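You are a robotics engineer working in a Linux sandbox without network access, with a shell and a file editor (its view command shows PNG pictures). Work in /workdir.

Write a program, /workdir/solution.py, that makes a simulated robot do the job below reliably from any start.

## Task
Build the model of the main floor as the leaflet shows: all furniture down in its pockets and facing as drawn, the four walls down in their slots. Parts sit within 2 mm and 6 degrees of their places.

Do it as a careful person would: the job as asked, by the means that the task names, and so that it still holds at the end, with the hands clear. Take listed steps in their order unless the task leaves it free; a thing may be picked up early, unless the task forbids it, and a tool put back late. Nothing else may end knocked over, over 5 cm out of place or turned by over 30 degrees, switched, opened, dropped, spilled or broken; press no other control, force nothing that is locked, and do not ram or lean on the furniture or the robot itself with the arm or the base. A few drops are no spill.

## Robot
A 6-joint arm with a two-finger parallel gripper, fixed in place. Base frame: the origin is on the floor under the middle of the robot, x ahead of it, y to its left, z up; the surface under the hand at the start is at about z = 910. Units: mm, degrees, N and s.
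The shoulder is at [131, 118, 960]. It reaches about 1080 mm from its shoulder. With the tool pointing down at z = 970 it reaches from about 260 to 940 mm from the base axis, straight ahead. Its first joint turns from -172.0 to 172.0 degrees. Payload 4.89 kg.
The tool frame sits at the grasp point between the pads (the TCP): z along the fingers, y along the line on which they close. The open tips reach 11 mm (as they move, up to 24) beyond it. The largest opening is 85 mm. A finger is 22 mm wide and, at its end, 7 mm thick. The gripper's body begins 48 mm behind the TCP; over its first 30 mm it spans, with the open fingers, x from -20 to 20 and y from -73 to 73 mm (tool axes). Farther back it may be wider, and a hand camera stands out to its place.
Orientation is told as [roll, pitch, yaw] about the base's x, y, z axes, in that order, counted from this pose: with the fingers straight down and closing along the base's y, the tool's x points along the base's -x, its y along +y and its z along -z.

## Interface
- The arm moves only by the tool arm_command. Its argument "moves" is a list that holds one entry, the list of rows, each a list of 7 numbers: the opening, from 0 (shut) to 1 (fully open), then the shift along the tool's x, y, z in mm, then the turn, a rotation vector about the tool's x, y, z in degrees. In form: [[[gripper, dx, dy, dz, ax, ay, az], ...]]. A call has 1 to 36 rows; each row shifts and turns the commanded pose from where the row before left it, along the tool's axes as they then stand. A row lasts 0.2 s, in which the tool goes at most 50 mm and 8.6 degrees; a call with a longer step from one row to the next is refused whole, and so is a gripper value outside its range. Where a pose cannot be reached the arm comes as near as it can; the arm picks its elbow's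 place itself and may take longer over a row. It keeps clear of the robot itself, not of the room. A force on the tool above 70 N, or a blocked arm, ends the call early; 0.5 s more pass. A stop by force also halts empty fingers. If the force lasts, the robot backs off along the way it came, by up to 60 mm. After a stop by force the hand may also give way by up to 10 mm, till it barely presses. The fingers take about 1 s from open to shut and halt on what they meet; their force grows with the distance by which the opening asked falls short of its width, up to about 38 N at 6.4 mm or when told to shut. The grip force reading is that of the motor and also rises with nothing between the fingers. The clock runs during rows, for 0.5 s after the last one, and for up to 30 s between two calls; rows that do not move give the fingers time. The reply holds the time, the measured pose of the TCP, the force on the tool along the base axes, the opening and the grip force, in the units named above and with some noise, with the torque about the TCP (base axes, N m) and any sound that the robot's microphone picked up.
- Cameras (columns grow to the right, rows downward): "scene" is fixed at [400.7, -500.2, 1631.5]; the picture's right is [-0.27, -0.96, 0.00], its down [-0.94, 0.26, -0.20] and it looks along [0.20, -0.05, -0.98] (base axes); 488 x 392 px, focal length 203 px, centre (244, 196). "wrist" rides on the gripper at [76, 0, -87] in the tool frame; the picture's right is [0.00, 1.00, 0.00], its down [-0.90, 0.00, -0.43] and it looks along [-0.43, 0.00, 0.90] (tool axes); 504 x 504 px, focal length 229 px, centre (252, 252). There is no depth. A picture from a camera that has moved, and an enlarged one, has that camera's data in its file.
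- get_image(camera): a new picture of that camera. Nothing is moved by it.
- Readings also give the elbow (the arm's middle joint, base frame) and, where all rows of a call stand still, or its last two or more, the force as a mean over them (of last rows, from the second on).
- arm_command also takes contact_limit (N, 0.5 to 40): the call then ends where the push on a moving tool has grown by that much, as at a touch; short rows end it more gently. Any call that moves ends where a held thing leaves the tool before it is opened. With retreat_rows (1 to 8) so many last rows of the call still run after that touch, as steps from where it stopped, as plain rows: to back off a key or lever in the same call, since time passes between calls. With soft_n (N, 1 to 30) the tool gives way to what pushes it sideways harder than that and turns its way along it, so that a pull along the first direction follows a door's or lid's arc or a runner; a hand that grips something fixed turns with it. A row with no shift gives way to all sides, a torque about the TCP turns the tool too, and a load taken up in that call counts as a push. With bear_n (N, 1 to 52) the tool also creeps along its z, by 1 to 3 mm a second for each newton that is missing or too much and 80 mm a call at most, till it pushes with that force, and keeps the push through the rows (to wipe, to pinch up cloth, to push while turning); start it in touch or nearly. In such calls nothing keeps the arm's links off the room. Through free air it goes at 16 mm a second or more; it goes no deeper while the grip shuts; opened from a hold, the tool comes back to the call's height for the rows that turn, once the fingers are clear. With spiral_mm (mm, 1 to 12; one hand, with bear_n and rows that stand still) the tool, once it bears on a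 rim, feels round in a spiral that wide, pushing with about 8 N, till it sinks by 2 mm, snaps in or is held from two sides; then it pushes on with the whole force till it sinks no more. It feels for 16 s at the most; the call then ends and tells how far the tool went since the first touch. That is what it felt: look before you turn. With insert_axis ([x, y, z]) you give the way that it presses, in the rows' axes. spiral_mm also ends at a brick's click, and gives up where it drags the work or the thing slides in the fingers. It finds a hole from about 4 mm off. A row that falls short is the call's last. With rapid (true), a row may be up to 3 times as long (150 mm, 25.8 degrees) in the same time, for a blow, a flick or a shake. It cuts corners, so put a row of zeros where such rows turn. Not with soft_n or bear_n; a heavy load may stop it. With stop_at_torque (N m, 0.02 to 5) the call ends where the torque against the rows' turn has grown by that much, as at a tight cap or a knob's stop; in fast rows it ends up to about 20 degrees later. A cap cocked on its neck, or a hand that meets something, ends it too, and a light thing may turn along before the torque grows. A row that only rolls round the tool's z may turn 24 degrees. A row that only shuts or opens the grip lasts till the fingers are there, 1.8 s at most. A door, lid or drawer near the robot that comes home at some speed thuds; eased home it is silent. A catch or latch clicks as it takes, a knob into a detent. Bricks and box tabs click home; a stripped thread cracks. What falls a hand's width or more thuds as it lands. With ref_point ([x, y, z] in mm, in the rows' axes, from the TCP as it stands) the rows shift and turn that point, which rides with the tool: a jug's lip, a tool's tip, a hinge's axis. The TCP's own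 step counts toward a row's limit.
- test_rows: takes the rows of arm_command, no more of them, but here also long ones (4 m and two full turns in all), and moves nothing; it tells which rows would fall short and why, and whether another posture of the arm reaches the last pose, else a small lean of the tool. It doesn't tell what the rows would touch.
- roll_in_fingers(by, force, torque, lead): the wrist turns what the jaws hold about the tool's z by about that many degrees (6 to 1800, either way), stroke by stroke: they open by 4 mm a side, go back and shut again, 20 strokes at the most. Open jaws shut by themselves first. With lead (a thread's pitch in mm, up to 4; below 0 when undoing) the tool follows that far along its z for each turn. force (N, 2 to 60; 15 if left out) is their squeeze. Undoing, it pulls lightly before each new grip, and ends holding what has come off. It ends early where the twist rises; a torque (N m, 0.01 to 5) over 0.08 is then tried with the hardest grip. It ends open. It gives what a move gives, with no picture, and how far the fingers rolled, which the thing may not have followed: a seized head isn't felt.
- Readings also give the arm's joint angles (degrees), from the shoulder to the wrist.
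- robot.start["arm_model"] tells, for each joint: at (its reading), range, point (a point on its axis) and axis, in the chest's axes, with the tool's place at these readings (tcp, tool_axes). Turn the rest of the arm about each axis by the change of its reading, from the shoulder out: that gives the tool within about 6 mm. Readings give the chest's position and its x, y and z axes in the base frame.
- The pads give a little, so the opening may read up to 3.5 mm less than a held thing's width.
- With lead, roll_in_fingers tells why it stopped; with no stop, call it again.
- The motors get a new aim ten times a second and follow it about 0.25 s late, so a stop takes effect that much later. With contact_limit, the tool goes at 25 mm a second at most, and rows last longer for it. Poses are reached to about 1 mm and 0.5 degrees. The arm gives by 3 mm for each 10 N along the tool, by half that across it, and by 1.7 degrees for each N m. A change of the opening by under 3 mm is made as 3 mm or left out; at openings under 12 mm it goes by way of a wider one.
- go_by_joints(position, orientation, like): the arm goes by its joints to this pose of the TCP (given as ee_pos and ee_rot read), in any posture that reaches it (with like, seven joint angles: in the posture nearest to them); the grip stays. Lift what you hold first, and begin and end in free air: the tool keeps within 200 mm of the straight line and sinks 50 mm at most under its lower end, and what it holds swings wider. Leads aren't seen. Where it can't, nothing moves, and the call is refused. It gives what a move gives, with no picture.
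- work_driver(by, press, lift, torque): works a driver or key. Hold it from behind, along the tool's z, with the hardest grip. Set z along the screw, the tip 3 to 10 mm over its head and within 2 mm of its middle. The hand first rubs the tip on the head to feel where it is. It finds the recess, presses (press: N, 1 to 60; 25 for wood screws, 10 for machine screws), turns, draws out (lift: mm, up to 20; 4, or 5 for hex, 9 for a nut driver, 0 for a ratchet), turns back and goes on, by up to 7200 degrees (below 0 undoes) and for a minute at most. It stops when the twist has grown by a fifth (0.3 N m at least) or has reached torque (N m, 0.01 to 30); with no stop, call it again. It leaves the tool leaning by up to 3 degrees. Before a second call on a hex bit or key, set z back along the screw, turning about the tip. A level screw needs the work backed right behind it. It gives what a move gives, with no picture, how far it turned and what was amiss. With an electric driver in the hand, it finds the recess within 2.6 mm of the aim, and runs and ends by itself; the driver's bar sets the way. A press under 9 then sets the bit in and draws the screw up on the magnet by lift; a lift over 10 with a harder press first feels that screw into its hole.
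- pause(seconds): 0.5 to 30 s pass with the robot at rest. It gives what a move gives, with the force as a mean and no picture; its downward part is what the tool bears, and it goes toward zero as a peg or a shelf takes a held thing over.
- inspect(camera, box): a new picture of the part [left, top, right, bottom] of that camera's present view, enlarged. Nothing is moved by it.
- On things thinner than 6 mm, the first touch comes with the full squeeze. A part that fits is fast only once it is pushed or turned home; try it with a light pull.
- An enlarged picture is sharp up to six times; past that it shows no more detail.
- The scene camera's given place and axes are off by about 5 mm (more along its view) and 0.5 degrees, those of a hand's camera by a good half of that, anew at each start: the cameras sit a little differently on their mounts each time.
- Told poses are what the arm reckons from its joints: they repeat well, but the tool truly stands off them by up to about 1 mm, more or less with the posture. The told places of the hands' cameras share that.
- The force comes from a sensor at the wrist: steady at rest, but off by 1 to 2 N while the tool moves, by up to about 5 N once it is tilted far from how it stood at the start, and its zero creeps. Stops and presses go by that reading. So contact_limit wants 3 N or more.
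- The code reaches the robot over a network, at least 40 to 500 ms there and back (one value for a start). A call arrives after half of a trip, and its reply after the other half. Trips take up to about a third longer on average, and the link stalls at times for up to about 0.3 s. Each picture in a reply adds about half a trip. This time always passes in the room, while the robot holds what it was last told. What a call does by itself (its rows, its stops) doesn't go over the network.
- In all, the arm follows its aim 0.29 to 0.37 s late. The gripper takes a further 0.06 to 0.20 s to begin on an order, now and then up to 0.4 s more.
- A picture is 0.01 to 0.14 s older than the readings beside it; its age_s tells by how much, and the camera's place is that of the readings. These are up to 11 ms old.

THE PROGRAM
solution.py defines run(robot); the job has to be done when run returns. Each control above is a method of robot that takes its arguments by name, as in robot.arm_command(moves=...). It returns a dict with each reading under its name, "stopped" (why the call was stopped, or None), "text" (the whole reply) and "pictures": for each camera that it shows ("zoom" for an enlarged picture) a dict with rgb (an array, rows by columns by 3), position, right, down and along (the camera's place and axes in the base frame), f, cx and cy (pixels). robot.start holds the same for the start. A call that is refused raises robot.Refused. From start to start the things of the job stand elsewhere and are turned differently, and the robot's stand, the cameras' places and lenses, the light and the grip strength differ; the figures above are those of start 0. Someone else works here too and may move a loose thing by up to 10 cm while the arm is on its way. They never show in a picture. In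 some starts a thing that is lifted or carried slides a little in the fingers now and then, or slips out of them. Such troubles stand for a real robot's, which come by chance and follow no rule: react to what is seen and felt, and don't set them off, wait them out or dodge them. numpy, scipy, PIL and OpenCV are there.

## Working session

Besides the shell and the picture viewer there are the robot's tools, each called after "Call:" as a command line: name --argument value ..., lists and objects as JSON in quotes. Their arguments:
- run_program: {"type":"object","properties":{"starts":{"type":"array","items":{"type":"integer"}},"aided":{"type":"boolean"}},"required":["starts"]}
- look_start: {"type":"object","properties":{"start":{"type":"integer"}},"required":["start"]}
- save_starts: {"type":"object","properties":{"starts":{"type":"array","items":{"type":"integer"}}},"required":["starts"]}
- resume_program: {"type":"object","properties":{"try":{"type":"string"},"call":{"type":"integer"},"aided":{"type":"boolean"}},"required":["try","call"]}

Start 0 reads:
time: 0.0
ee_pos: [544.2, -134.3, 1154.8]
ee_rot: [0.0, 0.0, 0.0]
contact_force: [0.0, 0.0, 0.0]
wrist_torque: [0.0, 0.0, 0.0]
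opening: 85.3
grip_force: 0.0
joint angles: [-31.0, -1.0, 0.0, 89.3, 88.3, 90.0, -30.9]
elbow: [56.9, 10.0, 1384.9]
chest position: [-0.0, 0.0, 960.0]
chest axes: [[1.0, -0.0002, 0.0], [0.0002, 1.0, 0.0], [0.0, 0.0, 1.0]]
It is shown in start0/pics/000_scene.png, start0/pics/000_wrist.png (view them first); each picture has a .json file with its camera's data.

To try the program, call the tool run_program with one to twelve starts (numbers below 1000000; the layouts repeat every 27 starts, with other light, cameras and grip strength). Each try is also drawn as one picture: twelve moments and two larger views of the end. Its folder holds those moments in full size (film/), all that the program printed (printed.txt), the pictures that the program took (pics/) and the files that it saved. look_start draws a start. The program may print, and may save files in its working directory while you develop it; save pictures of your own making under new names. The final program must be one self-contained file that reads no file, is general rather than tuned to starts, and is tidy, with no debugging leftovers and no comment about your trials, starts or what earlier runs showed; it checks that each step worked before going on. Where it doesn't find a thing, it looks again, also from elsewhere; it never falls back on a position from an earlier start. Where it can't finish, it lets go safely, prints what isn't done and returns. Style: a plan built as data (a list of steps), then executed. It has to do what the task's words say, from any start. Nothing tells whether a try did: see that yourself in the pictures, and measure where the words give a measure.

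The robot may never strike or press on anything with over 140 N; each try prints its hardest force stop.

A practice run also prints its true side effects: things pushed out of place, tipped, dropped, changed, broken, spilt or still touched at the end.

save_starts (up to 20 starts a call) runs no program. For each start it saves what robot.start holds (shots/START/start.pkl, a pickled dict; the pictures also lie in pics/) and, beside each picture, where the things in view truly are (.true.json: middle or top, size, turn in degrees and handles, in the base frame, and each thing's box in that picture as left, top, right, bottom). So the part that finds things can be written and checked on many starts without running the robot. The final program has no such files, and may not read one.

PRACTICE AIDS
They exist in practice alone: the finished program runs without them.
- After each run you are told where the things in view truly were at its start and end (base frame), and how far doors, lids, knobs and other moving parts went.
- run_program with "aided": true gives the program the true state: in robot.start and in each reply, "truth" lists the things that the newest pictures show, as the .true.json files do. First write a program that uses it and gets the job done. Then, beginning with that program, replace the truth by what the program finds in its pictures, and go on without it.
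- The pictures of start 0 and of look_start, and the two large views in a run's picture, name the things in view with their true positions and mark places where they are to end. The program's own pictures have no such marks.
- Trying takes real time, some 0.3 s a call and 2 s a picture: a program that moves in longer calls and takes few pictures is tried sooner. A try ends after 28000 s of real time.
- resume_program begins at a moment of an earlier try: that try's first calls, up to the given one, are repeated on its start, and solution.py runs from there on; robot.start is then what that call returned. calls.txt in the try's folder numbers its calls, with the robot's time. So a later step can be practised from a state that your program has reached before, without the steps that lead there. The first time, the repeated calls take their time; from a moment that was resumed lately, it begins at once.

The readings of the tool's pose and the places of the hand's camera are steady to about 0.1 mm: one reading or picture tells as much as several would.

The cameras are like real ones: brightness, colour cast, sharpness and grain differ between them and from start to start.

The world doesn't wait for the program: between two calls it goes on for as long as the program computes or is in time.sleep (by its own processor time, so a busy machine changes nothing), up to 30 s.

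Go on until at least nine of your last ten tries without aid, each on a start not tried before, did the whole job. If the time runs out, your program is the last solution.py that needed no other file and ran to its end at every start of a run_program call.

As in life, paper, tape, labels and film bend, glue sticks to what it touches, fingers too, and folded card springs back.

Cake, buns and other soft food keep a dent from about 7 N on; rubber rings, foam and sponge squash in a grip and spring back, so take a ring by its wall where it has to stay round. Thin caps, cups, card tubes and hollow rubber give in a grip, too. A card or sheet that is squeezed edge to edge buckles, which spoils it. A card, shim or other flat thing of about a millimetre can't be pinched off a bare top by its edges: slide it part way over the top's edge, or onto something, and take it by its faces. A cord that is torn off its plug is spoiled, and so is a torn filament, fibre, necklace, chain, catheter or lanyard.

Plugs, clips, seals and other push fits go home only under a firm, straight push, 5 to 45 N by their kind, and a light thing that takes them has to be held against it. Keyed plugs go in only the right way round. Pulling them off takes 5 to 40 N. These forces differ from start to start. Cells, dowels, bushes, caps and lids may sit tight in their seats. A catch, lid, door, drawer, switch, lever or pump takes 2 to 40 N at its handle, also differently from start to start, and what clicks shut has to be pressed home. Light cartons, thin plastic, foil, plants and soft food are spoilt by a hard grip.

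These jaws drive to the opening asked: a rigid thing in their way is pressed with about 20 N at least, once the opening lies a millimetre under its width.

```bash
cd /workdir; ls -laR . | head -50; cat start0/pics/*.json; nproc; free -g; python3 -c "import cv2,scipy,numpy;print(cv2.__version__,scipy.__version__,numpy.__version__)"
```

```text
.:
total 16
drwxr-xr-x  4 agent agent 4096 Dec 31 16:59 .
drwxr-xr-x 22 root  root  4096 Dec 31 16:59 ..
drwxr-xr-x  2 agent agent 4096 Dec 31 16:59 pics
drwxr-xr-x  3 agent agent 4096 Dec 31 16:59 start0

./pics:
total 8
drwxr-xr-x 2 agent agent 4096 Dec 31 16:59 .
drwxr-xr-x 4 agent agent 4096 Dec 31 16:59 ..

./start0:
total 12
drwxr-xr-x 3 agent agent 4096 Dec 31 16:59 .
drwxr-xr-x 4 agent agent 4096 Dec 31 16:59 ..
drwxr-xr-x 2 agent agent 4096 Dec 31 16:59 pics

./start0/pics:
total 700
drwxr-xr-x 2 agent agent   4096 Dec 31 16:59 .
drwxr-xr-x 3 agent agent   4096 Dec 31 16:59 ..
-rw-r--r-- 1 agent agent    196 Jan  1  1970 000_scene.json
-rw-r--r-- 1 agent agent 333934 Jan  1  1970 000_scene.png
-rw-r--r-- 1 agent agent    192 Jan  1  1970 000_wrist.json
-rw-r--r-- 1 agent agent 360472 Jan  1  1970 000_wrist.png
{"position": [400.7, -500.2, 1631.5], "right": [-0.2654, -0.9641, 0.0], "down": [-0.944, 0.2598, -0.2035], "along": [0.1962, -0.054, -0.9791], "f": 203.0, "cx": 244.0, "cy": 196.0, "age_s": 0.116}{"position": [468.0, -134.5, 1242.6], "right": [0.0004, 1.0, 0.0012], "down": [0.9021, -0.0008, 0.4316], "along": [0.4316, 0.001, -0.9021], "f": 229.4, "cx": 252.0, "cy": 252.0, "age_s": 0.13}2
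               total        used        free      shared  buff/cache   available
Mem:               3           0           3           0           0           3
Swap:              0           0           0
4.12.0 1.16.1 2.3.5
```

View /workdir/start0/pics/000_scene.png

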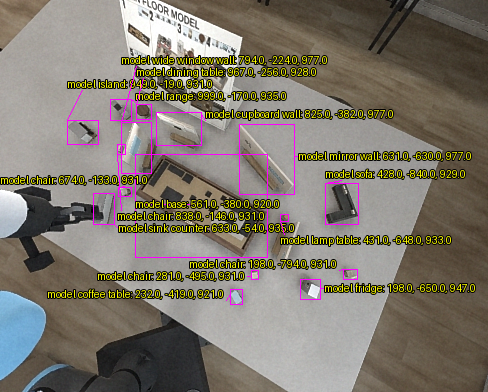

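View /workdir/start0/pics/000_wrist.png

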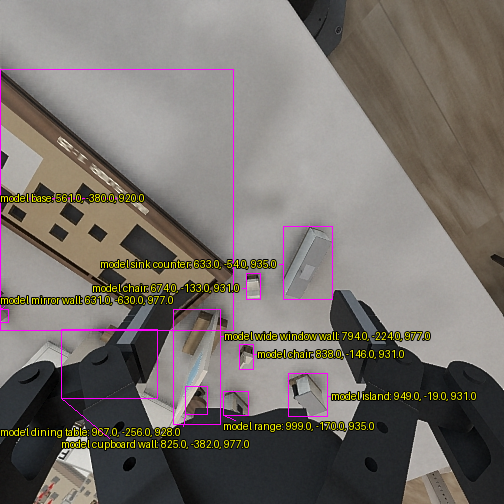

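Call:
save_starts --starts '[0,1,2,3,4,5,6,7,8,9,10,11,12,13]'

```text
shots/0: start.pkl, pics/000_scene.true.json, pics/000_wrist.true.json
shots/1: start.pkl, pics/000_scene.true.json, pics/000_wrist.true.json
shots/2: start.pkl, pics/000_scene.true.json, pics/000_wrist.true.json
shots/3: start.pkl, pics/000_scene.true.json, pics/000_wrist.true.json
shots/4: start.pkl, pics/000_scene.true.json, pics/000_wrist.true.json
shots/5: start.pkl, pics/000_scene.true.json, pics/000_wrist.true.json
shots/6: start.pkl, pics/000_scene.true.json, pics/000_wrist.true.json
shots/7: start.pkl, pics/000_scene.true.json, pics/000_wrist.true.json
shots/8: start.pkl, pics/000_scene.true.json, pics/000_wrist.true.json
shots/9: start.pkl, pics/000_scene.true.json, pics/000_wrist.true.json
shots/10: start.pkl, pics/000_scene.true.json, pics/000_wrist.true.json
shots/11: start.pkl, pics/000_scene.true.json, pics/000_wrist.true.json
shots/12: start.pkl, pics/000_scene.true.json, pics/000_wrist.true.json
shots/13: start.pkl, pics/000_scene.true.json, pics/000_wrist.true.json
```

Call:
look_start --start 1

```text
time: 0.0
ee_pos: [541.6, -144.2, 1174.9]
ee_rot: [0.0, 0.0, 0.1]
contact_force: [0.0, 0.0, 0.0]
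wrist_torque: [0.0, 0.0, 0.0]
opening: 85.3
grip_force: 0.1
joint angles: [-32.2, -0.8, 0.0, 86.1, 85.3, 90.0, -32.2]
elbow: [59.0, 8.9, 1385.1]
chest position: [-0.1, 0.0, 960.1]
chest axes: [[1.0, 0.0004, 0.0], [-0.0004, 1.0, 0.0], [0.0, 0.0, 1.0]]
pictures: runs/002_start1/pics/000_scene.png, runs/002_start1/pics/000_wrist.png
```

```bash
cd /workdir; ls -R shots/0 runs; python3 -c "
import json,pickle
for c in ['scene','wrist']:
    d=json.load(open(f'shots/0/pics/000_{c}.true.json'))
    print(type(d))
    for x in (d if isinstance(d,list) else d.items()): print(x)
s=pickle.load(open('shots/0/start.pkl','rb'))
for k,v in s.items():
    if k!='pictures': print(k,v)
"
```

```text
runs:
002_start1

runs/002_start1:
pics

runs/002_start1/pics:
000_scene.json
000_scene.png
000_wrist.json
000_wrist.png

shots/0:
pics
start.pkl

shots/0/pics:
000_scene.json
000_scene.png
000_scene.true.json
000_wrist.json
000_wrist.png
000_wrist.true.json
<class 'dict'>
('time_s', 0.0)
('things', [{'name': 'model base', 'centre': [561.0, -380.0, 920.0], 'size': [436.0, 174.0, 20.0], 'yaw': -136.0, 'tilt': 0, 'foot_top_z': [910.0, 930.0], 'box': [135, 154, 267, 257]}, {'name': 'model sink counter', 'centre': [633.0, -54.0, 935.0], 'size': [102.0, 24.0, 51.0], 'yaw': 160.0, 'tilt': 0, 'foot_top_z': [910.0, 961.0], 'box': [93, 193, 114, 224]}, {'name': 'model range', 'centre': [999.0, -170.0, 935.0], 'size': [64.0, 24.0, 51.0], 'yaw': -150.0, 'tilt': 0, 'foot_top_z': [910.0, 961.0], 'box': [110, 99, 131, 120]}, {'name': 'model fridge', 'centre': [198.0, -650.0, 947.0], 'size': [34.0, 30.0, 75.0], 'yaw': 139.0, 'tilt': 0, 'foot_top_z': [910.0, 985.0], 'box': [300, 279, 320, 299]}, {'name': 'model island', 'centre': [949.0, -19.0, 931.0], 'size': [72.0, 46.0, 42.0], 'yaw': 34.0, 'tilt': 0, 'foot_top_z':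 [910.0, 952.0], 'box': [67, 120, 98, 144]}, {'name': 'model dining table', 'centre': [967.0, -256.0, 928.0], 'size': [48.0, 48.0, 36.0], 'yaw': -156.0, 'tilt': 0, 'foot_top_z': [910.0, 946.0], 'box': [136, 104, 151, 119]}, {'name': 'model chair', 'centre': [198.0, -794.0, 931.0], 'size': [20.0, 20.0, 42.0], 'yaw': 90.0, 'tilt': 0, 'foot_top_z': [910.0, 952.0], 'box': [343, 269, 357, 279]}, {'name': 'model chair', 'centre': [281.0, -495.0, 931.0], 'size': [20.0, 20.0, 42.0], 'yaw': -95.0, 'tilt': 0, 'foot_top_z': [910.0, 952.0], 'box': [251, 270, 258, 279]}, {'name': 'model chair', 'centre': [674.0, -133.0, 931.0], 'size': [20.0, 20.0, 42.0], 'yaw': -83.0, 'tilt': 0, 'foot_top_z': [910.0, 952.0], 'box': [118, 187, 131, 196]}, {'name': 'model chair', 'centre': [838.0, -146.0, 931.0], 'size': [20.0, 20.0, 42.0], 'yaw': 153.0, 'tilt': 0, 'foot_top_z': [910.0, 952.0], 'box': [117, 144, 125, 154]}, {'name': 'model sofa', 'centre': [428.0, -840.0, 929.0], 'size': [122.0, 92.0, 38.0], 'yaw': 179.0, 'tilt': 0, 'foot_top_z': [910.0, 948.0], 'box': [325, 183, 358, 224]}, {'name': 'model coffee table', 'centre': [232.0, -419.0, 921.0], 'size': [36.0, 22.0, 22.0], 'yaw': 17.0, 'tilt': 0, 'foot_top_z': [910.0, 932.0], 'box': [230, 289, 242, 304]}, {'name': 'model lamp table', 'centre': [431.0, -648.0, 933.0], 'size': [18.0, 18.0, 47.0], 'yaw': 126.0, 'tilt': 0, 'foot_top_z': [910.0, 957.0], 'box': [280, 214, 288, 221]}, {'name': 'model mirror wall', 'centre': [631.0, -630.0, 977.0], 'size': [258.0, 6.0, 122.0], 'yaw': -157.0, 'tilt': 0, 'foot_top_z': [916.0, 1038.0], 'box': [239, 124, 294, 194]}, {'name': 'model cupboard wall', 'centre': [825.0, -382.0, 977.0], 'size': [136.0, 6.0, 122.0], 'yaw': -130.0, 'tilt': 0, 'foot_top_z': [916.0, 1038.0], 'box': [156, 112, 201, 145]}, {'name':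 'model wide window wall', 'centre': [794.0, -224.0, 977.0], 'size': [132.0, 6.0, 122.0], 'yaw': -26.0, 'tilt': 0, 'foot_top_z': [916.0, 1038.0], 'box': [121, 122, 151, 173]}])
<class 'dict'>
('time_s', 0.0)
('things', [{'name': 'model base', 'centre': [561.0, -380.0, 920.0], 'size': [436.0, 174.0, 20.0], 'yaw': -136.0, 'tilt': 0, 'foot_top_z': [910.0, 930.0], 'box': [0, 69, 233, 330]}, {'name': 'model sink counter', 'centre': [633.0, -54.0, 935.0], 'size': [102.0, 24.0, 51.0], 'yaw': 160.0, 'tilt': 0, 'foot_top_z': [910.0, 961.0], 'box': [283, 226, 332, 299]}, {'name': 'model range', 'centre': [999.0, -170.0, 935.0], 'size': [64.0, 24.0, 51.0], 'yaw': -150.0, 'tilt': 0, 'foot_top_z': [910.0, 961.0], 'box': [223, 391, 248, 415]}, {'name': 'model fridge', 'centre': [198.0, -650.0, 947.0], 'size': [34.0, 30.0, 75.0], 'yaw': 139.0, 'tilt': 0, 'foot_top_z': [910.0, 985.0]}, {'name': 'model island', 'centre': [949.0, -19.0, 931.0], 'size': [72.0, 46.0, 42.0], 'yaw': 34.0, 'tilt': 0, 'foot_top_z': [910.0, 952.0], 'box': [288, 373, 327, 416]}, {'name': 'model dining table', 'centre': [967.0, -256.0, 928.0], 'size': [48.0, 48.0, 36.0], 'yaw': -156.0, 'tilt': 0, 'foot_top_z': [910.0, 946.0], 'box': [185, 386, 207, 414]}, {'name': 'model chair', 'centre': [198.0, -794.0, 931.0], 'size': [20.0, 20.0, 42.0], 'yaw': 90.0, 'tilt': 0, 'foot_top_z': [910.0, 952.0]}, {'name': 'model chair', 'centre': [281.0, -495.0, 931.0], 'size': [20.0, 20.0, 42.0], 'yaw': -95.0, 'tilt': 0, 'foot_top_z': [910.0, 952.0]}, {'name': 'model chair', 'centre': [674.0, -133.0, 931.0], 'size': [20.0, 20.0, 42.0], 'yaw': -83.0, 'tilt': 0, 'foot_top_z': [910.0, 952.0], 'box': [246, 273, 260, 299]}, {'name': 'model chair', 'centre': [838.0, -146.0, 931.0], 'size': [20.0, 20.0, 42.0], 'yaw': 153.0, 'tilt': 0, 'foot_top_z':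 [910.0, 952.0], 'box': [239, 344, 253, 369]}, {'name': 'model sofa', 'centre': [428.0, -840.0, 929.0], 'size': [122.0, 92.0, 38.0], 'yaw': 179.0, 'tilt': 0, 'foot_top_z': [910.0, 948.0]}, {'name': 'model coffee table', 'centre': [232.0, -419.0, 921.0], 'size': [36.0, 22.0, 22.0], 'yaw': 17.0, 'tilt': 0, 'foot_top_z': [910.0, 932.0]}, {'name': 'model lamp table', 'centre': [431.0, -648.0, 933.0], 'size': [18.0, 18.0, 47.0], 'yaw': 126.0, 'tilt': 0, 'foot_top_z': [910.0, 957.0]}, {'name': 'model mirror wall', 'centre': [631.0, -630.0, 977.0], 'size': [258.0, 6.0, 122.0], 'yaw': -157.0, 'tilt': 0, 'foot_top_z': [916.0, 1038.0], 'box': [0, 309, 8, 322]}, {'name': 'model cupboard wall', 'centre': [825.0, -382.0, 977.0], 'size': [136.0, 6.0, 122.0], 'yaw': -130.0, 'tilt': 0, 'foot_top_z': [916.0, 1038.0], 'box': [61, 329, 157, 398]}, {'name': 'model wide window wall', 'centre': [794.0, -224.0, 977.0], 'size': [132.0, 6.0, 122.0], 'yaw': -26.0, 'tilt': 0, 'foot_top_z': [916.0, 1038.0], 'box': [173, 309, 220, 424]}])
stopped None
text time: 0.0
ee_pos: [544.2, -134.3, 1154.8]
ee_rot: [0.0, 0.0, 0.0]
contact_force: [0.0, 0.0, 0.0]
wrist_torque: [0.0, 0.0, 0.0]
opening: 85.3
grip_force: 0.0
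joint angles: [-31.0, -1.0, 0.0, 89.3, 88.3, 90.0, -30.9]
elbow: [56.9, 10.0, 1384.9]
chest position: [-0.0, 0.0, 960.0]
chest axes: [[1.0, -0.0002, 0.0], [0.0002, 1.0, 0.0], [0.0, 0.0, 1.0]]
time 0.0
ee_pos [544.2, -134.3, 1154.8]
ee_rot [0.0, 0.0, 0.0]
contact_force [0.0, 0.0, 0.0]
wrist_torque [0.0, 0.0, 0.0]
opening 85.3
grip_force 0.0
joint angles [-31.0, -1.0, 0.0, 89.3, 88.3, 90.0, -30.9]
elbow [56.9, 10.0, 1384.9]
chest position [-0.0, 0.0, 960.0]
chest axes [[1.0, -0.0002, 0.0], [0.0002, 1.0, 0.0], [0.0, 0.0, 1.0]]
arm_model {'at': [-30.96, -1.05, 0.0, 89.31, 88.3, 89.98, -30.94], 'range': [[-170.0, 170.0], [-95.0, 112.0], [0.0, 0.0], [2.0, 164.0], [-66.0, 273.0], [-170.0, 170.0], [-175.0, 175.0]], 'point': [[60.0, 0.0, 0.0], [131.0, 118.3, 0.0], [131.0, 118.3, 0.0], [56.9, 10.0, 424.9], [392.9, -191.6, 436.8], [458.3, -82.7, 436.8], [544.1, -134.1, 336.8]], 'axis': [[0.0, 0.0, 1.0], [0.5144, 0.8575, 0.0], [0.0, 0.0, 0.0], [0.5144, 0.8575, 0.0], [-0.5144, -0.8575, 0.0], [-0.8575, 0.5144, -0.0005], [0.0006, 0.0, -1.0]], 'slides': [False, False, False, False, False, False, False], 'tcp': [544.2, -134.1, 194.8], 'tool_axes': [[-1.0, 0.0004, -0.0006], [0.0004, 1.0, 0.0], [0.0006, 0.0, -1.0]]}
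```

View /workdir/runs/002_start1/pics/000_scene.png

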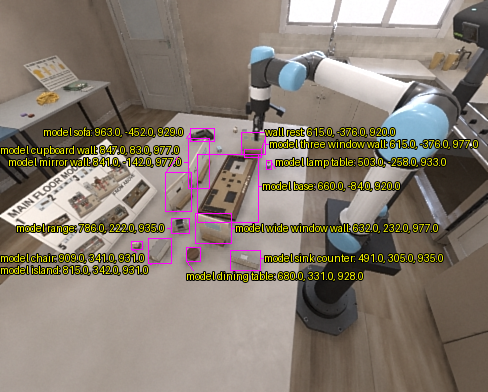

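Call:
save_starts --starts '[14,15,16,17,18,19,20,21,22,23,24,25,26,27,28,54]'

```text
shots/14: start.pkl, pics/000_scene.true.json, pics/000_wrist.true.json
shots/15: start.pkl, pics/000_scene.true.json, pics/000_wrist.true.json
shots/16: start.pkl, pics/000_scene.true.json, pics/000_wrist.true.json
shots/17: start.pkl, pics/000_scene.true.json, pics/000_wrist.true.json
shots/18: start.pkl, pics/000_scene.true.json, pics/000_wrist.true.json
shots/19: start.pkl, pics/000_scene.true.json, pics/000_wrist.true.json
shots/20: start.pkl, pics/000_scene.true.json, pics/000_wrist.true.json
shots/21: start.pkl, pics/000_scene.true.json, pics/000_wrist.true.json
shots/22: start.pkl, pics/000_scene.true.json, pics/000_wrist.true.json
shots/23: start.pkl, pics/000_scene.true.json, pics/000_wrist.true.json
shots/24: start.pkl, pics/000_scene.true.json, pics/000_wrist.true.json
shots/25: start.pkl, pics/000_scene.true.json, pics/000_wrist.true.json
shots/26: start.pkl, pics/000_scene.true.json, pics/000_wrist.true.json
shots/27: start.pkl, pics/000_scene.true.json, pics/000_wrist.true.json
shots/28: start.pkl, pics/000_scene.true.json, pics/000_wrist.true.json
shots/54: start.pkl, pics/000_scene.true.json, pics/000_wrist.true.json
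```

```bash
cd /workdir; mkdir -p dev view; cat > dev/mont.py <<'E'
import sys,pickle,numpy as np,cv2
from PIL import Image
def load(s): return pickle.load(open(f'/workdir/shots/{s}/start.pkl','rb'))
def mont(ims,n):
    h=max(i.shape[0] for i in ims);w=max(i.shape[1] for i in ims)
    r=(len(ims)+n-1)//n
    o=np.zeros((r*h,n*w,3),np.uint8)
    for k,i in enumerate(ims): o[k//n*h:k//n*h+i.shape[0],k%n*w:k%n*w+i.shape[1]]=i
    return o
if __name__=='__main__':
    Image.fromarray(mont([load(s)['pictures']['scene']['rgb'] for s in range(12)],4)).save('/workdir/view/m.png')
E
python3 dev/mont.py
```

```text
(no output)
```

View /workdir/view/m.png

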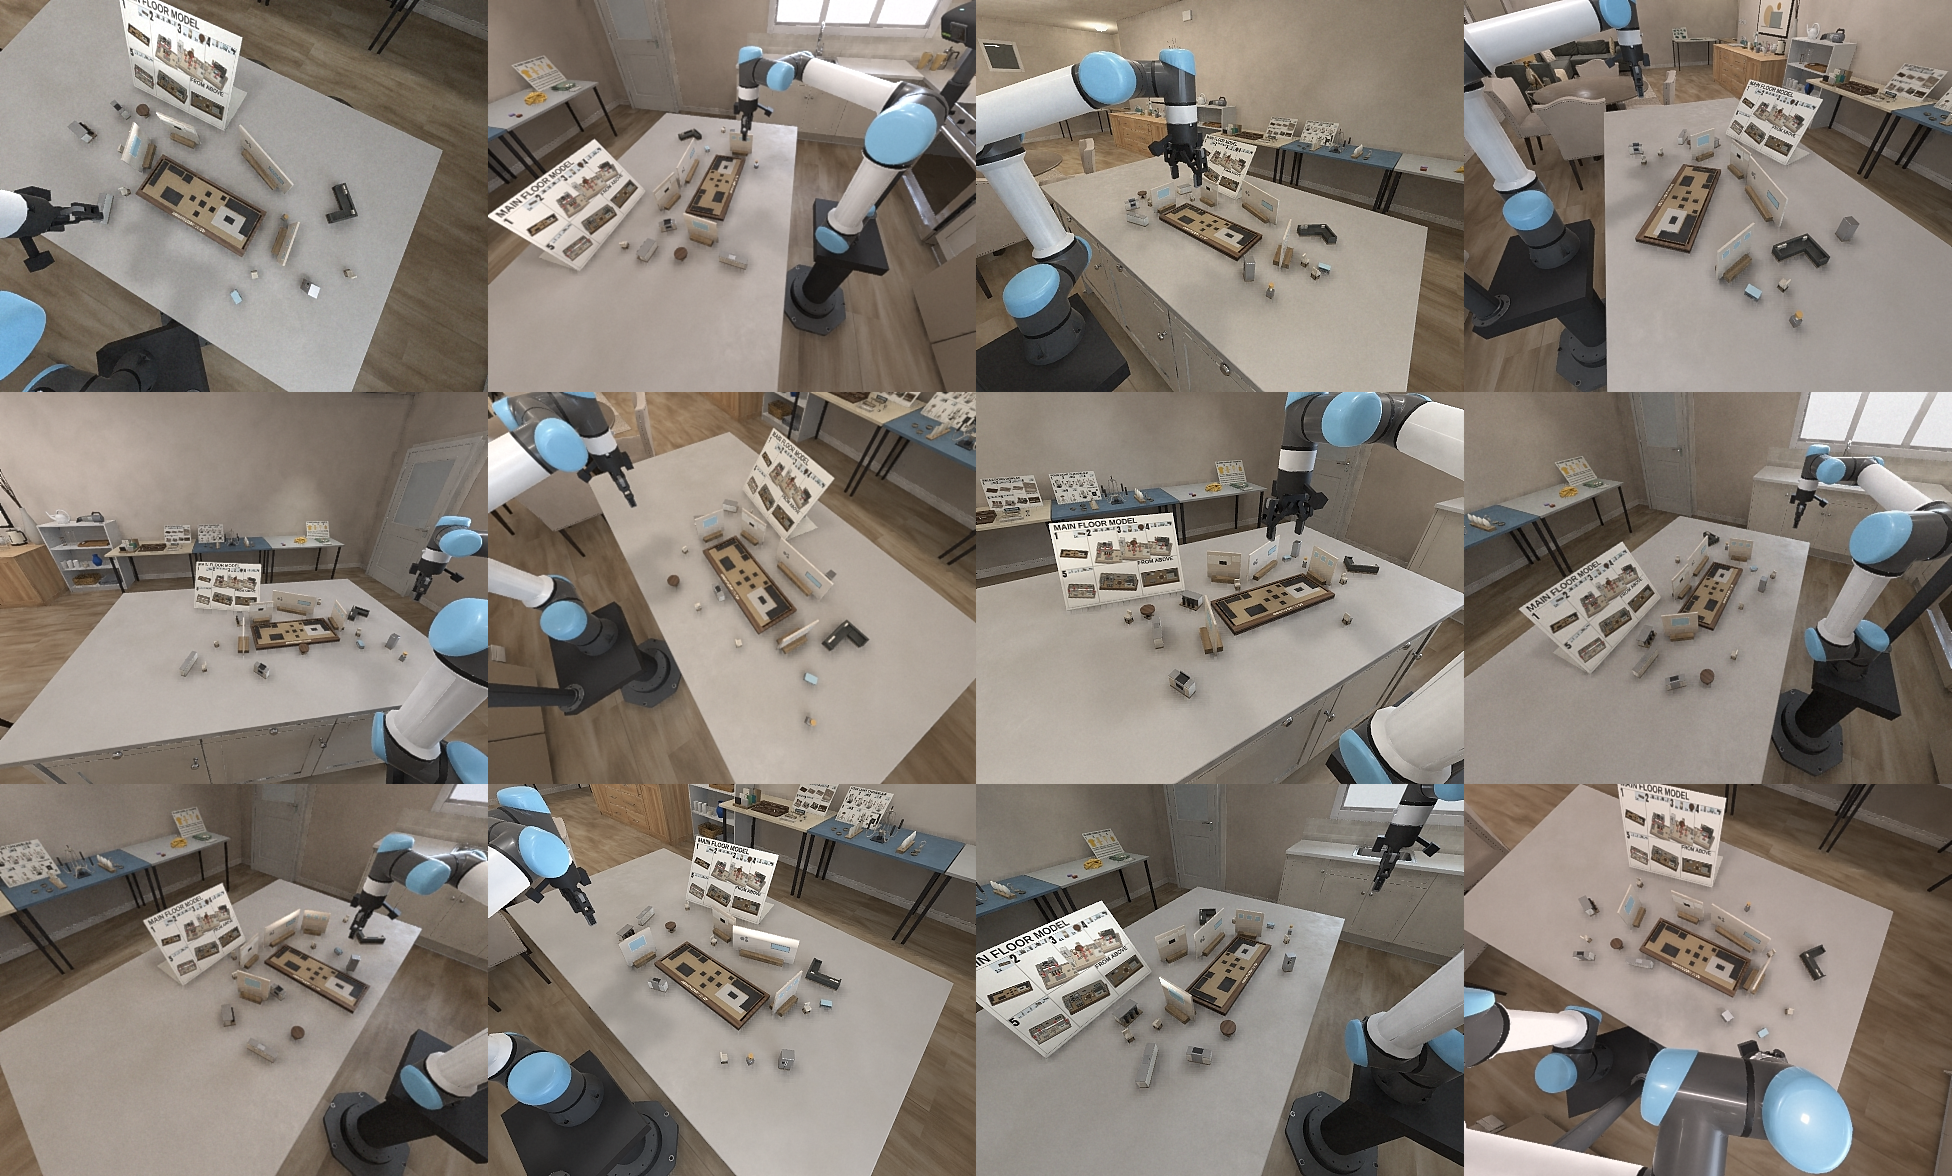

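```bash
cd /workdir; cat > dev/tab.py <<'E'
import json,pickle,numpy as np,sys
for s in list(range(29))+[54]:
    st=pickle.load(open(f'/workdir/shots/{s}/start.pkl','rb'))
    a=json.load(open(f'/workdir/shots/{s}/pics/000_scene.true.json'))['things']
    b=json.load(open(f'/workdir/shots/{s}/pics/000_wrist.true.json'))['things']
    seen={}
    for t in a+b: seen[(t['name'],tuple(t['centre']))]=t
    base=[t for t in seen.values() if t['name']=='model base']
    sc=st['pictures']['scene']
    print('==',s,'ee',st['ee_pos'],st['ee_rot'],'base',base[0]['centre'],base[0]['yaw'],'cam',sc['position'],sc['f'],sc['rgb'].shape,st['pictures']['wrist']['f'],st['pictures']['wrist']['rgb'].shape,len(seen),st['arm_model']['point'][0],st['chest position'])
    if s<4:
        for t in seen.values(): print('   ',{k:v for k,v in t.items() if k!='box'})
E
python3 dev/tab.py
```

```text
== 0 ee [544.2, -134.3, 1154.8] [0.0, 0.0, 0.0] base [561.0, -380.0, 920.0] -136.0 cam [ 400.7 -500.2 1631.5] 203.0 (392, 488, 3) 229.4 (504, 504, 3) 16 [60.0, 0.0, 0.0] [-0.0, 0.0, 960.0]
    {'name': 'model base', 'centre': [561.0, -380.0, 920.0], 'size': [436.0, 174.0, 20.0], 'yaw': -136.0, 'tilt': 0, 'foot_top_z': [910.0, 930.0]}
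    {'name': 'model sink counter', 'centre': [633.0, -54.0, 935.0], 'size': [102.0, 24.0, 51.0], 'yaw': 160.0, 'tilt': 0, 'foot_top_z': [910.0, 961.0]}
    {'name': 'model range', 'centre': [999.0, -170.0, 935.0], 'size': [64.0, 24.0, 51.0], 'yaw': -150.0, 'tilt': 0, 'foot_top_z': [910.0, 961.0]}
    {'name': 'model fridge', 'centre': [198.0, -650.0, 947.0], 'size': [34.0, 30.0, 75.0], 'yaw': 139.0, 'tilt': 0, 'foot_top_z': [910.0, 985.0]}
    {'name': 'model island', 'centre': [949.0, -19.0, 931.0], 'size': [72.0, 46.0, 42.0], 'yaw': 34.0, 'tilt': 0, 'foot_top_z': [910.0, 952.0]}
    {'name': 'model dining table', 'centre': [967.0, -256.0, 928.0], 'size': [48.0, 48.0, 36.0], 'yaw': -156.0, 'tilt': 0, 'foot_top_z': [910.0, 946.0]}
    {'name': 'model chair', 'centre': [198.0, -794.0, 931.0], 'size': [20.0, 20.0, 42.0], 'yaw': 90.0, 'tilt': 0, 'foot_top_z': [910.0, 952.0]}
    {'name': 'model chair', 'centre': [281.0, -495.0, 931.0], 'size': [20.0, 20.0, 42.0], 'yaw': -95.0, 'tilt': 0, 'foot_top_z': [910.0, 952.0]}
    {'name': 'model chair', 'centre': [674.0, -133.0, 931.0], 'size': [20.0, 20.0, 42.0], 'yaw': -83.0, 'tilt': 0, 'foot_top_z': [910.0, 952.0]}
    {'name': 'model chair', 'centre': [838.0, -146.0, 931.0], 'size': [20.0, 20.0, 42.0], 'yaw': 153.0, 'tilt': 0, 'foot_top_z': [910.0, 952.0]}
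    {'name': 'model sofa', 'centre': [428.0, -840.0, 929.0], 'size': [122.0, 92.0, 38.0], 'yaw': 179.0, 'tilt': 0, 'foot_top_z': [910.0, 948.0]}
    {'name': 'model coffee table', 'centre': [232.0, -419.0, 921.0], 'size': [36.0, 22.0, 22.0], 'yaw': 17.0, 'tilt': 0, 'foot_top_z': [910.0, 932.0]}
    {'name': 'model lamp table', 'centre': [431.0, -648.0, 933.0], 'size': [18.0, 18.0, 47.0], 'yaw': 126.0, 'tilt': 0, 'foot_top_z': [910.0, 957.0]}
    {'name': 'model mirror wall', 'centre': [631.0, -630.0, 977.0], 'size': [258.0, 6.0, 122.0], 'yaw': -157.0, 'tilt': 0, 'foot_top_z': [916.0, 1038.0]}
    {'name': 'model cupboard wall', 'centre': [825.0, -382.0, 977.0], 'size': [136.0, 6.0, 122.0], 'yaw': -130.0, 'tilt': 0, 'foot_top_z': [916.0, 1038.0]}
    {'name': 'model wide window wall', 'centre': [794.0, -224.0, 977.0], 'size': [132.0, 6.0, 122.0], 'yaw': -26.0, 'tilt': 0, 'foot_top_z': [916.0, 1038.0]}
== 1 ee [541.6, -144.2, 1174.9] [0.0, 0.0, 0.1] base [660.0, -84.0, 920.0] -91.0 cam [ 400.6  647.6 1632.5] 211.2 (392, 488, 3) 229.4 (504, 504, 3) 16 [60.0, 0.0, 0.0] [-0.1, 0.0, 960.1]
    {'name': 'model base', 'centre': [660.0, -84.0, 920.0], 'size': [436.0, 174.0, 20.0], 'yaw': -91.0, 'tilt': 0, 'foot_top_z': [910.0, 930.0]}
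    {'name': 'model sink counter', 'centre': [491.0, 305.0, 935.0], 'size': [102.0, 24.0, 51.0], 'yaw': 175.0, 'tilt': 0, 'foot_top_z': [910.0, 961.0]}
    {'name': 'model range', 'centre': [786.0, 222.0, 935.0], 'size': [64.0, 24.0, 51.0], 'yaw': -151.0, 'tilt': 0, 'foot_top_z': [910.0, 961.0]}
    {'name': 'model fridge', 'centre': [691.0, -490.0, 947.0], 'size': [34.0, 30.0, 75.0], 'yaw': 112.0, 'tilt': 0, 'foot_top_z': [910.0, 985.0]}
    {'name': 'model island', 'centre': [815.0, 342.0, 931.0], 'size': [72.0, 46.0, 42.0], 'yaw': 84.0, 'tilt': 0, 'foot_top_z': [910.0, 952.0]}
    {'name': 'model dining table', 'centre': [680.0, 331.0, 928.0], 'size': [48.0, 48.0, 36.0], 'yaw': 62.0, 'tilt': 0, 'foot_top_z': [910.0, 946.0]}
    {'name': 'model chair', 'centre': [779.0, -581.0, 931.0], 'size': [20.0, 20.0, 42.0], 'yaw': 147.0, 'tilt': 0, 'foot_top_z': [910.0, 952.0]}
    {'name': 'model chair', 'centre': [915.0, 23.0, 931.0], 'size': [20.0, 20.0, 42.0], 'yaw': 82.0, 'tilt': 0, 'foot_top_z': [910.0, 952.0]}
    {'name': 'model chair', 'centre': [909.0, 341.0, 931.0], 'size': [20.0, 20.0, 42.0], 'yaw': 18.0, 'tilt': 0, 'foot_top_z': [910.0, 952.0]}
    {'name': 'model sofa', 'centre': [963.0, -452.0, 929.0], 'size': [122.0, 92.0, 38.0], 'yaw': -130.0, 'tilt': 0, 'foot_top_z': [910.0, 948.0]}
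    {'name': 'model lamp table', 'centre': [503.0, -258.0, 933.0], 'size': [18.0, 18.0, 47.0], 'yaw': 142.0, 'tilt': 0, 'foot_top_z': [910.0, 957.0]}
    {'name': 'model mirror wall', 'centre': [841.0, -142.0, 977.0], 'size': [258.0, 6.0, 122.0], 'yaw': -86.0, 'tilt': 0, 'foot_top_z': [916.0, 1038.0]}
    {'name': 'model cupboard wall', 'centre': [847.0, 83.0, 977.0], 'size': [136.0, 6.0, 122.0], 'yaw': -102.0, 'tilt': 0, 'foot_top_z': [916.0, 1038.0]}
    {'name': 'model wide window wall', 'centre': [632.0, 232.0, 977.0], 'size': [132.0, 6.0, 122.0], 'yaw': -7.0, 'tilt': 0, 'foot_top_z': [916.0, 1038.0]}
    {'name': 'model three window wall', 'centre': [615.0, -376.0, 977.0], 'size': [132.0, 6.0, 122.0], 'yaw': -1.0, 'tilt': 0, 'foot_top_z': [916.0, 1038.0]}
    {'name': 'wall rest', 'centre': [615.0, -376.0, 920.0], 'size': [92.0, 54.0, 20.0], 'yaw': -1.0, 'tilt': 0, 'foot_top_z': [910.0, 930.0]}
== 2 ee [436.3, -187.2, 1239.9] [0.0, 0.0, 0.1] base [645.0, -56.0, 920.0] -88.0 cam [  52.4 -647.9 1473.4] 232.1 (392, 488, 3) 229.4 (504, 504, 3) 16 [60.0, 0.0, 0.0] [0.2, -0.0, 960.1]
    {'name': 'model base', 'centre': [645.0, -56.0, 920.0], 'size': [436.0, 174.0, 20.0], 'yaw': -88.0, 'tilt': 0, 'foot_top_z': [910.0, 930.0]}
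    {'name': 'model sink counter', 'centre': [472.0, 208.0, 935.0], 'size': [102.0, 24.0, 51.0], 'yaw': 107.0, 'tilt': 0, 'foot_top_z': [910.0, 961.0]}
    {'name': 'model range', 'centre': [527.0, 345.0, 935.0], 'size': [64.0, 24.0, 51.0], 'yaw': -19.0, 'tilt': 0, 'foot_top_z': [910.0, 961.0]}
    {'name': 'model fridge', 'centre': [532.0, -348.0, 947.0], 'size': [34.0, 30.0, 75.0], 'yaw': -132.0, 'tilt': 0, 'foot_top_z': [910.0, 985.0]}
    {'name': 'model island', 'centre': [822.0, 300.0, 931.0], 'size': [72.0, 46.0, 42.0], 'yaw': 168.0, 'tilt': 0, 'foot_top_z': [910.0, 952.0]}
    {'name': 'model dining table', 'centre': [622.0, 407.0, 928.0], 'size': [48.0, 48.0, 36.0], 'yaw': -130.0, 'tilt': 0, 'foot_top_z': [910.0, 946.0]}
    {'name': 'model chair', 'centre': [707.0, -461.0, 931.0], 'size': [20.0, 20.0, 42.0], 'yaw': -4.0, 'tilt': 0, 'foot_top_z': [910.0, 952.0]}
    {'name': 'model chair', 'centre': [675.0, -510.0, 931.0], 'size': [20.0, 20.0, 42.0], 'yaw': 72.0, 'tilt': 0, 'foot_top_z': [910.0, 952.0]}
    {'name': 'model chair', 'centre': [603.0, 307.0, 931.0], 'size': [20.0, 20.0, 42.0], 'yaw': 27.0, 'tilt': 0, 'foot_top_z': [910.0, 952.0]}
    {'name': 'model chair', 'centre': [780.0, 187.0, 931.0], 'size': [20.0, 20.0, 42.0], 'yaw': -9.0, 'tilt': 0, 'foot_top_z': [910.0, 952.0]}
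    {'name': 'model sofa', 'centre': [885.0, -430.0, 929.0], 'size': [122.0, 92.0, 38.0], 'yaw': -45.0, 'tilt': 0, 'foot_top_z': [910.0, 948.0]}
    {'name': 'model coffee table', 'centre': [722.0, -520.0, 921.0], 'size': [36.0, 22.0, 22.0], 'yaw': -78.0, 'tilt': 0, 'foot_top_z': [910.0, 932.0]}
    {'name': 'model lamp table', 'centre': [516.0, -438.0, 933.0], 'size': [18.0, 18.0, 47.0], 'yaw': -86.0, 'tilt': 0, 'foot_top_z': [910.0, 957.0]}
    {'name': 'model mirror wall', 'centre': [897.0, -145.0, 977.0], 'size': [258.0, 6.0, 122.0], 'yaw': -108.0, 'tilt': 0, 'foot_top_z': [916.0, 1038.0]}
    {'name': 'model cupboard wall', 'centre': [825.0, 104.0, 977.0], 'size': [136.0, 6.0, 122.0], 'yaw': -97.0, 'tilt': 0, 'foot_top_z': [916.0, 1038.0]}
    {'name': 'model wide window wall', 'centre': [631.0, 222.0, 977.0], 'size': [132.0, 6.0, 122.0], 'yaw': 0.0, 'tilt': 0, 'foot_top_z': [916.0, 1038.0]}
== 3 ee [462.6, 303.1, 1221.4] [0.1, -0.1, 0.1] base [535.0, -25.0, 920.0] -124.0 cam [ 400.9 -647.4 1473.7] 227.5 (392, 488, 3) 229.4 (504, 504, 3) 16 [60.0, 0.0, 0.0] [-0.2, 0.1, 959.9]
    {'name': 'model base', 'centre': [535.0, -25.0, 920.0], 'size': [436.0, 174.0, 20.0], 'yaw': -124.0, 'tilt': 0, 'foot_top_z': [910.0, 930.0]}
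    {'name': 'model sink counter', 'centre': [655.0, 466.0, 935.0], 'size': [102.0, 24.0, 51.0], 'yaw': -121.0, 'tilt': 0, 'foot_top_z': [910.0, 961.0]}
    {'name': 'model range', 'centre': [404.0, 410.0, 935.0], 'size': [64.0, 24.0, 51.0], 'yaw': -13.0, 'tilt': 0, 'foot_top_z': [910.0, 961.0]}
    {'name': 'model fridge', 'centre': [954.0, -354.0, 947.0], 'size': [34.0, 30.0, 75.0], 'yaw': 82.0, 'tilt': 0, 'foot_top_z': [910.0, 985.0]}
    {'name': 'model island', 'centre': [788.0, 366.0, 931.0], 'size': [72.0, 46.0, 42.0], 'yaw': 117.0, 'tilt': 0, 'foot_top_z': [910.0, 952.0]}
    {'name': 'model dining table', 'centre': [676.0, 366.0, 928.0], 'size': [48.0, 48.0, 36.0], 'yaw': -120.0, 'tilt': 0, 'foot_top_z': [910.0, 946.0]}
    {'name': 'model chair', 'centre': [680.0, -435.0, 931.0], 'size': [20.0, 20.0, 42.0], 'yaw': -159.0, 'tilt': 0, 'foot_top_z': [910.0, 952.0]}
    {'name': 'model chair', 'centre': [511.0, 345.0, 931.0], 'size': [20.0, 20.0, 42.0], 'yaw': -137.0, 'tilt': 0, 'foot_top_z': [910.0, 952.0]}
    {'name': 'model chair', 'centre': [425.0, 294.0, 931.0], 'size': [20.0, 20.0, 42.0], 'yaw': -26.0, 'tilt': 0, 'foot_top_z': [910.0, 952.0]}
    {'name': 'model sofa', 'centre': [773.0, -374.0, 929.0], 'size': [122.0, 92.0, 38.0], 'yaw': 2.0, 'tilt': 0, 'foot_top_z': [910.0, 948.0]}
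    {'name': 'model coffee table', 'centre': [598.0, -426.0, 921.0], 'size': [36.0, 22.0, 22.0], 'yaw': -55.0, 'tilt': 0, 'foot_top_z': [910.0, 932.0]}
    {'name': 'model lamp table', 'centre': [658.0, -516.0, 933.0], 'size': [18.0, 18.0, 47.0], 'yaw': -86.0, 'tilt': 0, 'foot_top_z': [910.0, 957.0]}
    {'name': 'model mirror wall', 'centre': [793.0, -128.0, 977.0], 'size': [258.0, 6.0, 122.0], 'yaw': -93.0, 'tilt': 0, 'foot_top_z': [916.0, 1038.0]}
    {'name': 'model cupboard wall', 'centre': [802.0, 85.0, 977.0], 'size': [136.0, 6.0, 122.0], 'yaw': -83.0, 'tilt': 0, 'foot_top_z': [916.0, 1038.0]}
    {'name': 'model wide window wall', 'centre': [700.0, 264.0, 977.0], 'size': [132.0, 6.0, 122.0], 'yaw': 18.0, 'tilt': 0, 'foot_top_z': [916.0, 1038.0]}
    {'name': 'model three window wall', 'centre': [588.0, -334.0, 977.0], 'size': [132.0, 6.0, 122.0], 'yaw': 23.0, 'tilt': 0, 'foot_top_z': [916.0, 1038.0]}
== 4 ee [244.4, -467.4, 1222.0] [0.0, 0.0, 0.0] base [659.0, -272.0, 920.0] -135.0 cam [ 401.9  497.5 1633.3] 187.4 (392, 488, 3) 229.4 (504, 504, 3) 16 [60.0, 0.0, 0.0] [-0.0, 0.0, 960.3]
== 5 ee [431.8, 196.3, 1190.6] [0.0, 0.0, 0.0] base [683.0, -157.0, 920.0] -92.0 cam [ 400.9 -498.6 1631.9] 204.7 (392, 488, 3) 229.4 (504, 504, 3) 16 [60.0, 0.0, 0.0] [0.1, 0.1, 959.8]
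== 6 ee [505.0, 60.6, 1229.5] [0.0, 0.0, 0.0] base [600.0, -30.0, 920.0] -92.0 cam [  52.5  498.6 1473. ] 249.0 (392, 488, 3) 229.4 (504, 504, 3) 16 [60.0, 0.0, 0.0] [-0.1, 0.0, 960.0]
== 7 ee [412.2, -379.3, 1195.4] [0.0, 0.1, 0.0] base [689.0, -59.0, 920.0] -88.0 cam [ 401.1  647.6 1632.7] 214.1 (392, 488, 3) 229.4 (504, 504, 3) 16 [60.0, 0.0, 0.0] [-0.1, -0.1, 959.9]
== 8 ee [543.5, -135.5, 1163.8] [0.1, -0.1, 0.1] base [624.0, -80.0, 920.0] -179.0 cam [ 401.6  648.2 1633.4] 221.1 (392, 488, 3) 229.4 (504, 504, 3) 16 [60.0, 0.0, 0.0] [-0.1, -0.0, 960.1]
== 9 ee [386.2, 238.1, 1198.4] [0.0, -0.1, 0.1] base [612.0, -29.0, 920.0] -89.0 cam [ 221.6 -498.5 1632.2] 246.4 (392, 488, 3) 229.4 (504, 504, 3) 16 [60.0, 0.0, 0.0] [-0.1, 0.1, 959.8]
== 10 ee [324.7, -344.9, 1233.6] [-0.1, 0.0, 0.0] base [690.0, -80.0, 920.0] -89.0 cam [ 401.3  497.8 1472.6] 208.8 (392, 488, 3) 229.4 (504, 504, 3) 16 [60.0, 0.0, 0.0] [-0.0, -0.0, 959.9]
== 11 ee [-49.7, -558.4, 1158.7] [0.0, 0.0, 0.0] base [348.0, -529.0, 920.0] -134.0 cam [  50.9 -500.3 1631.6] 182.4 (392, 488, 3) 229.4 (504, 504, 3) 16 [60.0, 0.0, 0.0] [-0.0, -0.1, 960.0]
== 12 ee [476.7, 295.4, 1151.8] [0.0, 0.0, 0.0] base [751.0, 37.0, 920.0] -87.0 cam [ 221.5 -647.7 1632.7] 245.5 (392, 488, 3) 229.4 (504, 504, 3) 16 [60.0, 0.0, 0.0] [0.2, -0.0, 960.0]
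== 13 ee [557.5, 98.4, 1204.6] [-0.1, 0.0, 0.0] base [532.0, 361.0, 920.0] -47.0 cam [  51.7  499.3 1632. ] 199.0 (392, 488, 3) 229.4 (504, 504, 3) 16 [60.0, 0.0, 0.0] [-0.7, -0.6, 960.2]
== 14 ee [303.8, -364.2, 1246.9] [0.0, 0.0, 0.0] base [363.0, -466.0, 920.0] 54.0 cam [ 220.6 -650.2 1632.5] 196.1 (392, 488, 3) 229.4 (504, 504, 3) 16 [60.0, 0.0, 0.0] [-0.1, -0.0, 960.1]
== 15 ee [533.0, 128.4, 1226.4] [0.0, 0.0, 0.0] base [694.0, -32.0, 920.0] -92.0 cam [ 401.7 -647.9 1632.8] 210.7 (392, 488, 3) 229.4 (504, 504, 3) 16 [60.0, 0.0, 0.0] [-0.0, 0.1, 959.9]
== 16 ee [473.7, -289.7, 1178.9] [0.0, 0.0, 0.1] base [595.0, 31.0, 920.0] -96.0 cam [ 222.3  499.2 1633.5] 183.8 (392, 488, 3) 229.4 (504, 504, 3) 16 [60.0, 0.0, 0.0] [-0.1, -0.1, 960.1]
== 17 ee [325.0, -345.8, 1211.0] [0.0, 0.0, 0.1] base [583.0, -330.0, 920.0] -135.0 cam [ 401.1 -499.9 1631.7] 185.3 (392, 488, 3) 229.4 (504, 504, 3) 16 [60.0, 0.0, 0.0] [0.0, 0.1, 960.2]
== 18 ee [328.3, 324.8, 1203.4] [0.0, 0.0, 0.0] base [429.0, 303.0, 920.0] -141.0 cam [ 401.2 -497.9 1633.5] 233.2 (392, 488, 3) 229.4 (504, 504, 3) 16 [60.0, 0.0, 0.0] [-0.6, -0.6, 960.0]
== 19 ee [575.2, -70.7, 1152.0] [0.0, 0.0, 0.0] base [626.0, -124.0, 920.0] -83.0 cam [  51.4  647.4 1473.1] 187.0 (392, 488, 3) 229.4 (504, 504, 3) 16 [60.0, 0.0, 0.0] [0.0, -0.0, 959.9]
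== 20 ee [318.2, -296.8, 1255.4] [0.0, 0.0, 0.1] base [668.0, 26.0, 920.0] -91.0 cam [  51.3  647.7 1632.6] 230.7 (392, 488, 3) 229.4 (504, 504, 3) 16 [60.0, 0.0, 0.0] [-0.0, -0.2, 960.1]
== 21 ee [546.2, 156.4, 1186.6] [0.0, 0.0, 0.0] base [743.0, -160.0, 920.0] -88.0 cam [ 222.8 -647.9 1471.9] 183.8 (392, 488, 3) 229.4 (504, 504, 3) 16 [60.0, 0.0, 0.0] [0.1, 0.1, 960.0]
== 22 ee [560.5, 6.0, 1154.2] [0.0, 0.0, 0.0] base [487.0, -231.0, 920.0] 130.0 cam [ 400.  -499.1 1632.6] 163.5 (392, 488, 3) 229.4 (504, 504, 3) 16 [60.0, 0.0, 0.0] [0.0, 0.1, 960.0]
== 23 ee [363.5, -426.7, 1157.8] [-0.1, -0.1, 0.0] base [613.0, 11.0, 920.0] 171.0 cam [ 400.7  647.7 1633.4] 212.0 (392, 488, 3) 229.4 (504, 504, 3) 16 [60.0, 0.0, 0.0] [0.0, 0.0, 959.8]
== 24 ee [329.8, 205.1, 1215.0] [-0.1, 0.0, 0.0] base [750.0, -7.0, 920.0] -89.0 cam [ 221.4 -497.9 1632.6] 230.5 (392, 488, 3) 229.4 (504, 504, 3) 16 [60.0, 0.0, 0.0] [-0.1, 0.0, 959.9]
== 25 ee [454.5, 328.6, 1160.5] [0.0, 0.0, 0.0] base [615.0, 101.0, 920.0] -20.0 cam [ 401.6 -645.6 1631.1] 220.0 (392, 488, 3) 229.4 (504, 504, 3) 16 [60.0, 0.0, 0.0] [0.1, 0.1, 959.9]
== 26 ee [453.6, 273.7, 1203.1] [0.0, 0.0, 0.1] base [560.0, -88.0, 920.0] -169.0 cam [ 222.1 -498.3 1473.8] 233.3 (392, 488, 3) 229.4 (504, 504, 3) 16 [60.0, 0.0, 0.0] [-0.0, -0.0, 959.8]
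== 27 ee [511.9, 18.0, 1198.4] [0.0, 0.0, 0.0] base [561.0, -380.0, 920.0] -136.0 cam [ 221.3 -500.  1631.7] 182.1 (392, 488, 3) 229.4 (504, 504, 3) 16 [60.0, 0.0, 0.0] [0.2, -0.0, 960.0]
== 28 ee [485.5, 308.3, 1158.9] [0.0, -0.1, 0.0] base [660.0, -84.0, 920.0] -91.0 cam [  52.6 -498.4 1473.3] 202.6 (392, 488, 3) 229.4 (504, 504, 3) 16 [60.0, 0.0, 0.0] [-0.0, 0.0, 960.2]
== 54 ee [368.8, -369.3, 1168.0] [0.0, 0.0, -0.1] base [561.0, -380.0, 920.0] -136.0 cam [ 400.4 -649.3 1631.6] 181.5 (392, 488, 3) 229.4 (504, 504, 3) 16 [60.0, 0.0, 0.0] [0.0, -0.1, 960.1]
```

```bash
cd /workdir; cat > solution.py <<'E'
import numpy as np
def run(robot):
    r=robot.inspect(camera='scene',box=[65,115,215,225])
    print(r['text'], r['pictures'].keys(), {k:(v if k!='rgb' else v.shape) for k,v in r['pictures']['zoom'].items()})
    r=robot.inspect(camera='scene',box=[70,120,145,175])
    r=robot.inspect(camera='scene',box=[135,120,210,175])
    r=robot.inspect(camera='scene',box=[75,165,150,220])
    r=robot.inspect(camera='scene',box=[135,160,210,215])
    r=robot.inspect(camera='scene',box=[230,150,380,260])
    r=robot.inspect(camera='wrist',box=[0,0,504,504])
    print(r['text'], r['pictures'].keys(), {k:(v if k!='rgb' else v.shape) for k,v in r['pictures']['zoom'].items()})
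    r=robot.inspect(camera='wrist',box=[100,100,200,200])
    print(r['text'], r['pictures'].keys(), {k:(v if k!='rgb' else v.shape) for k,v in r['pictures']['zoom'].items()})
    r=robot.arm_command(moves=[[[1,0,0,-10,0,0,0]]])
    print(r['text'], r.keys(), r['pictures'].keys())
    r=robot.get_image(camera='wrist')
    print(r['text'], r.keys(), r['pictures'].keys())
    r=robot.test_rows(moves=[[[1,-600,0,0,0,0,0]]])
    print(r)
    r=robot.pause(seconds=0.5)
    print(r)
    print([a for a in dir(robot) if not a.startswith('_')])
E
```

```text
(no output)
```

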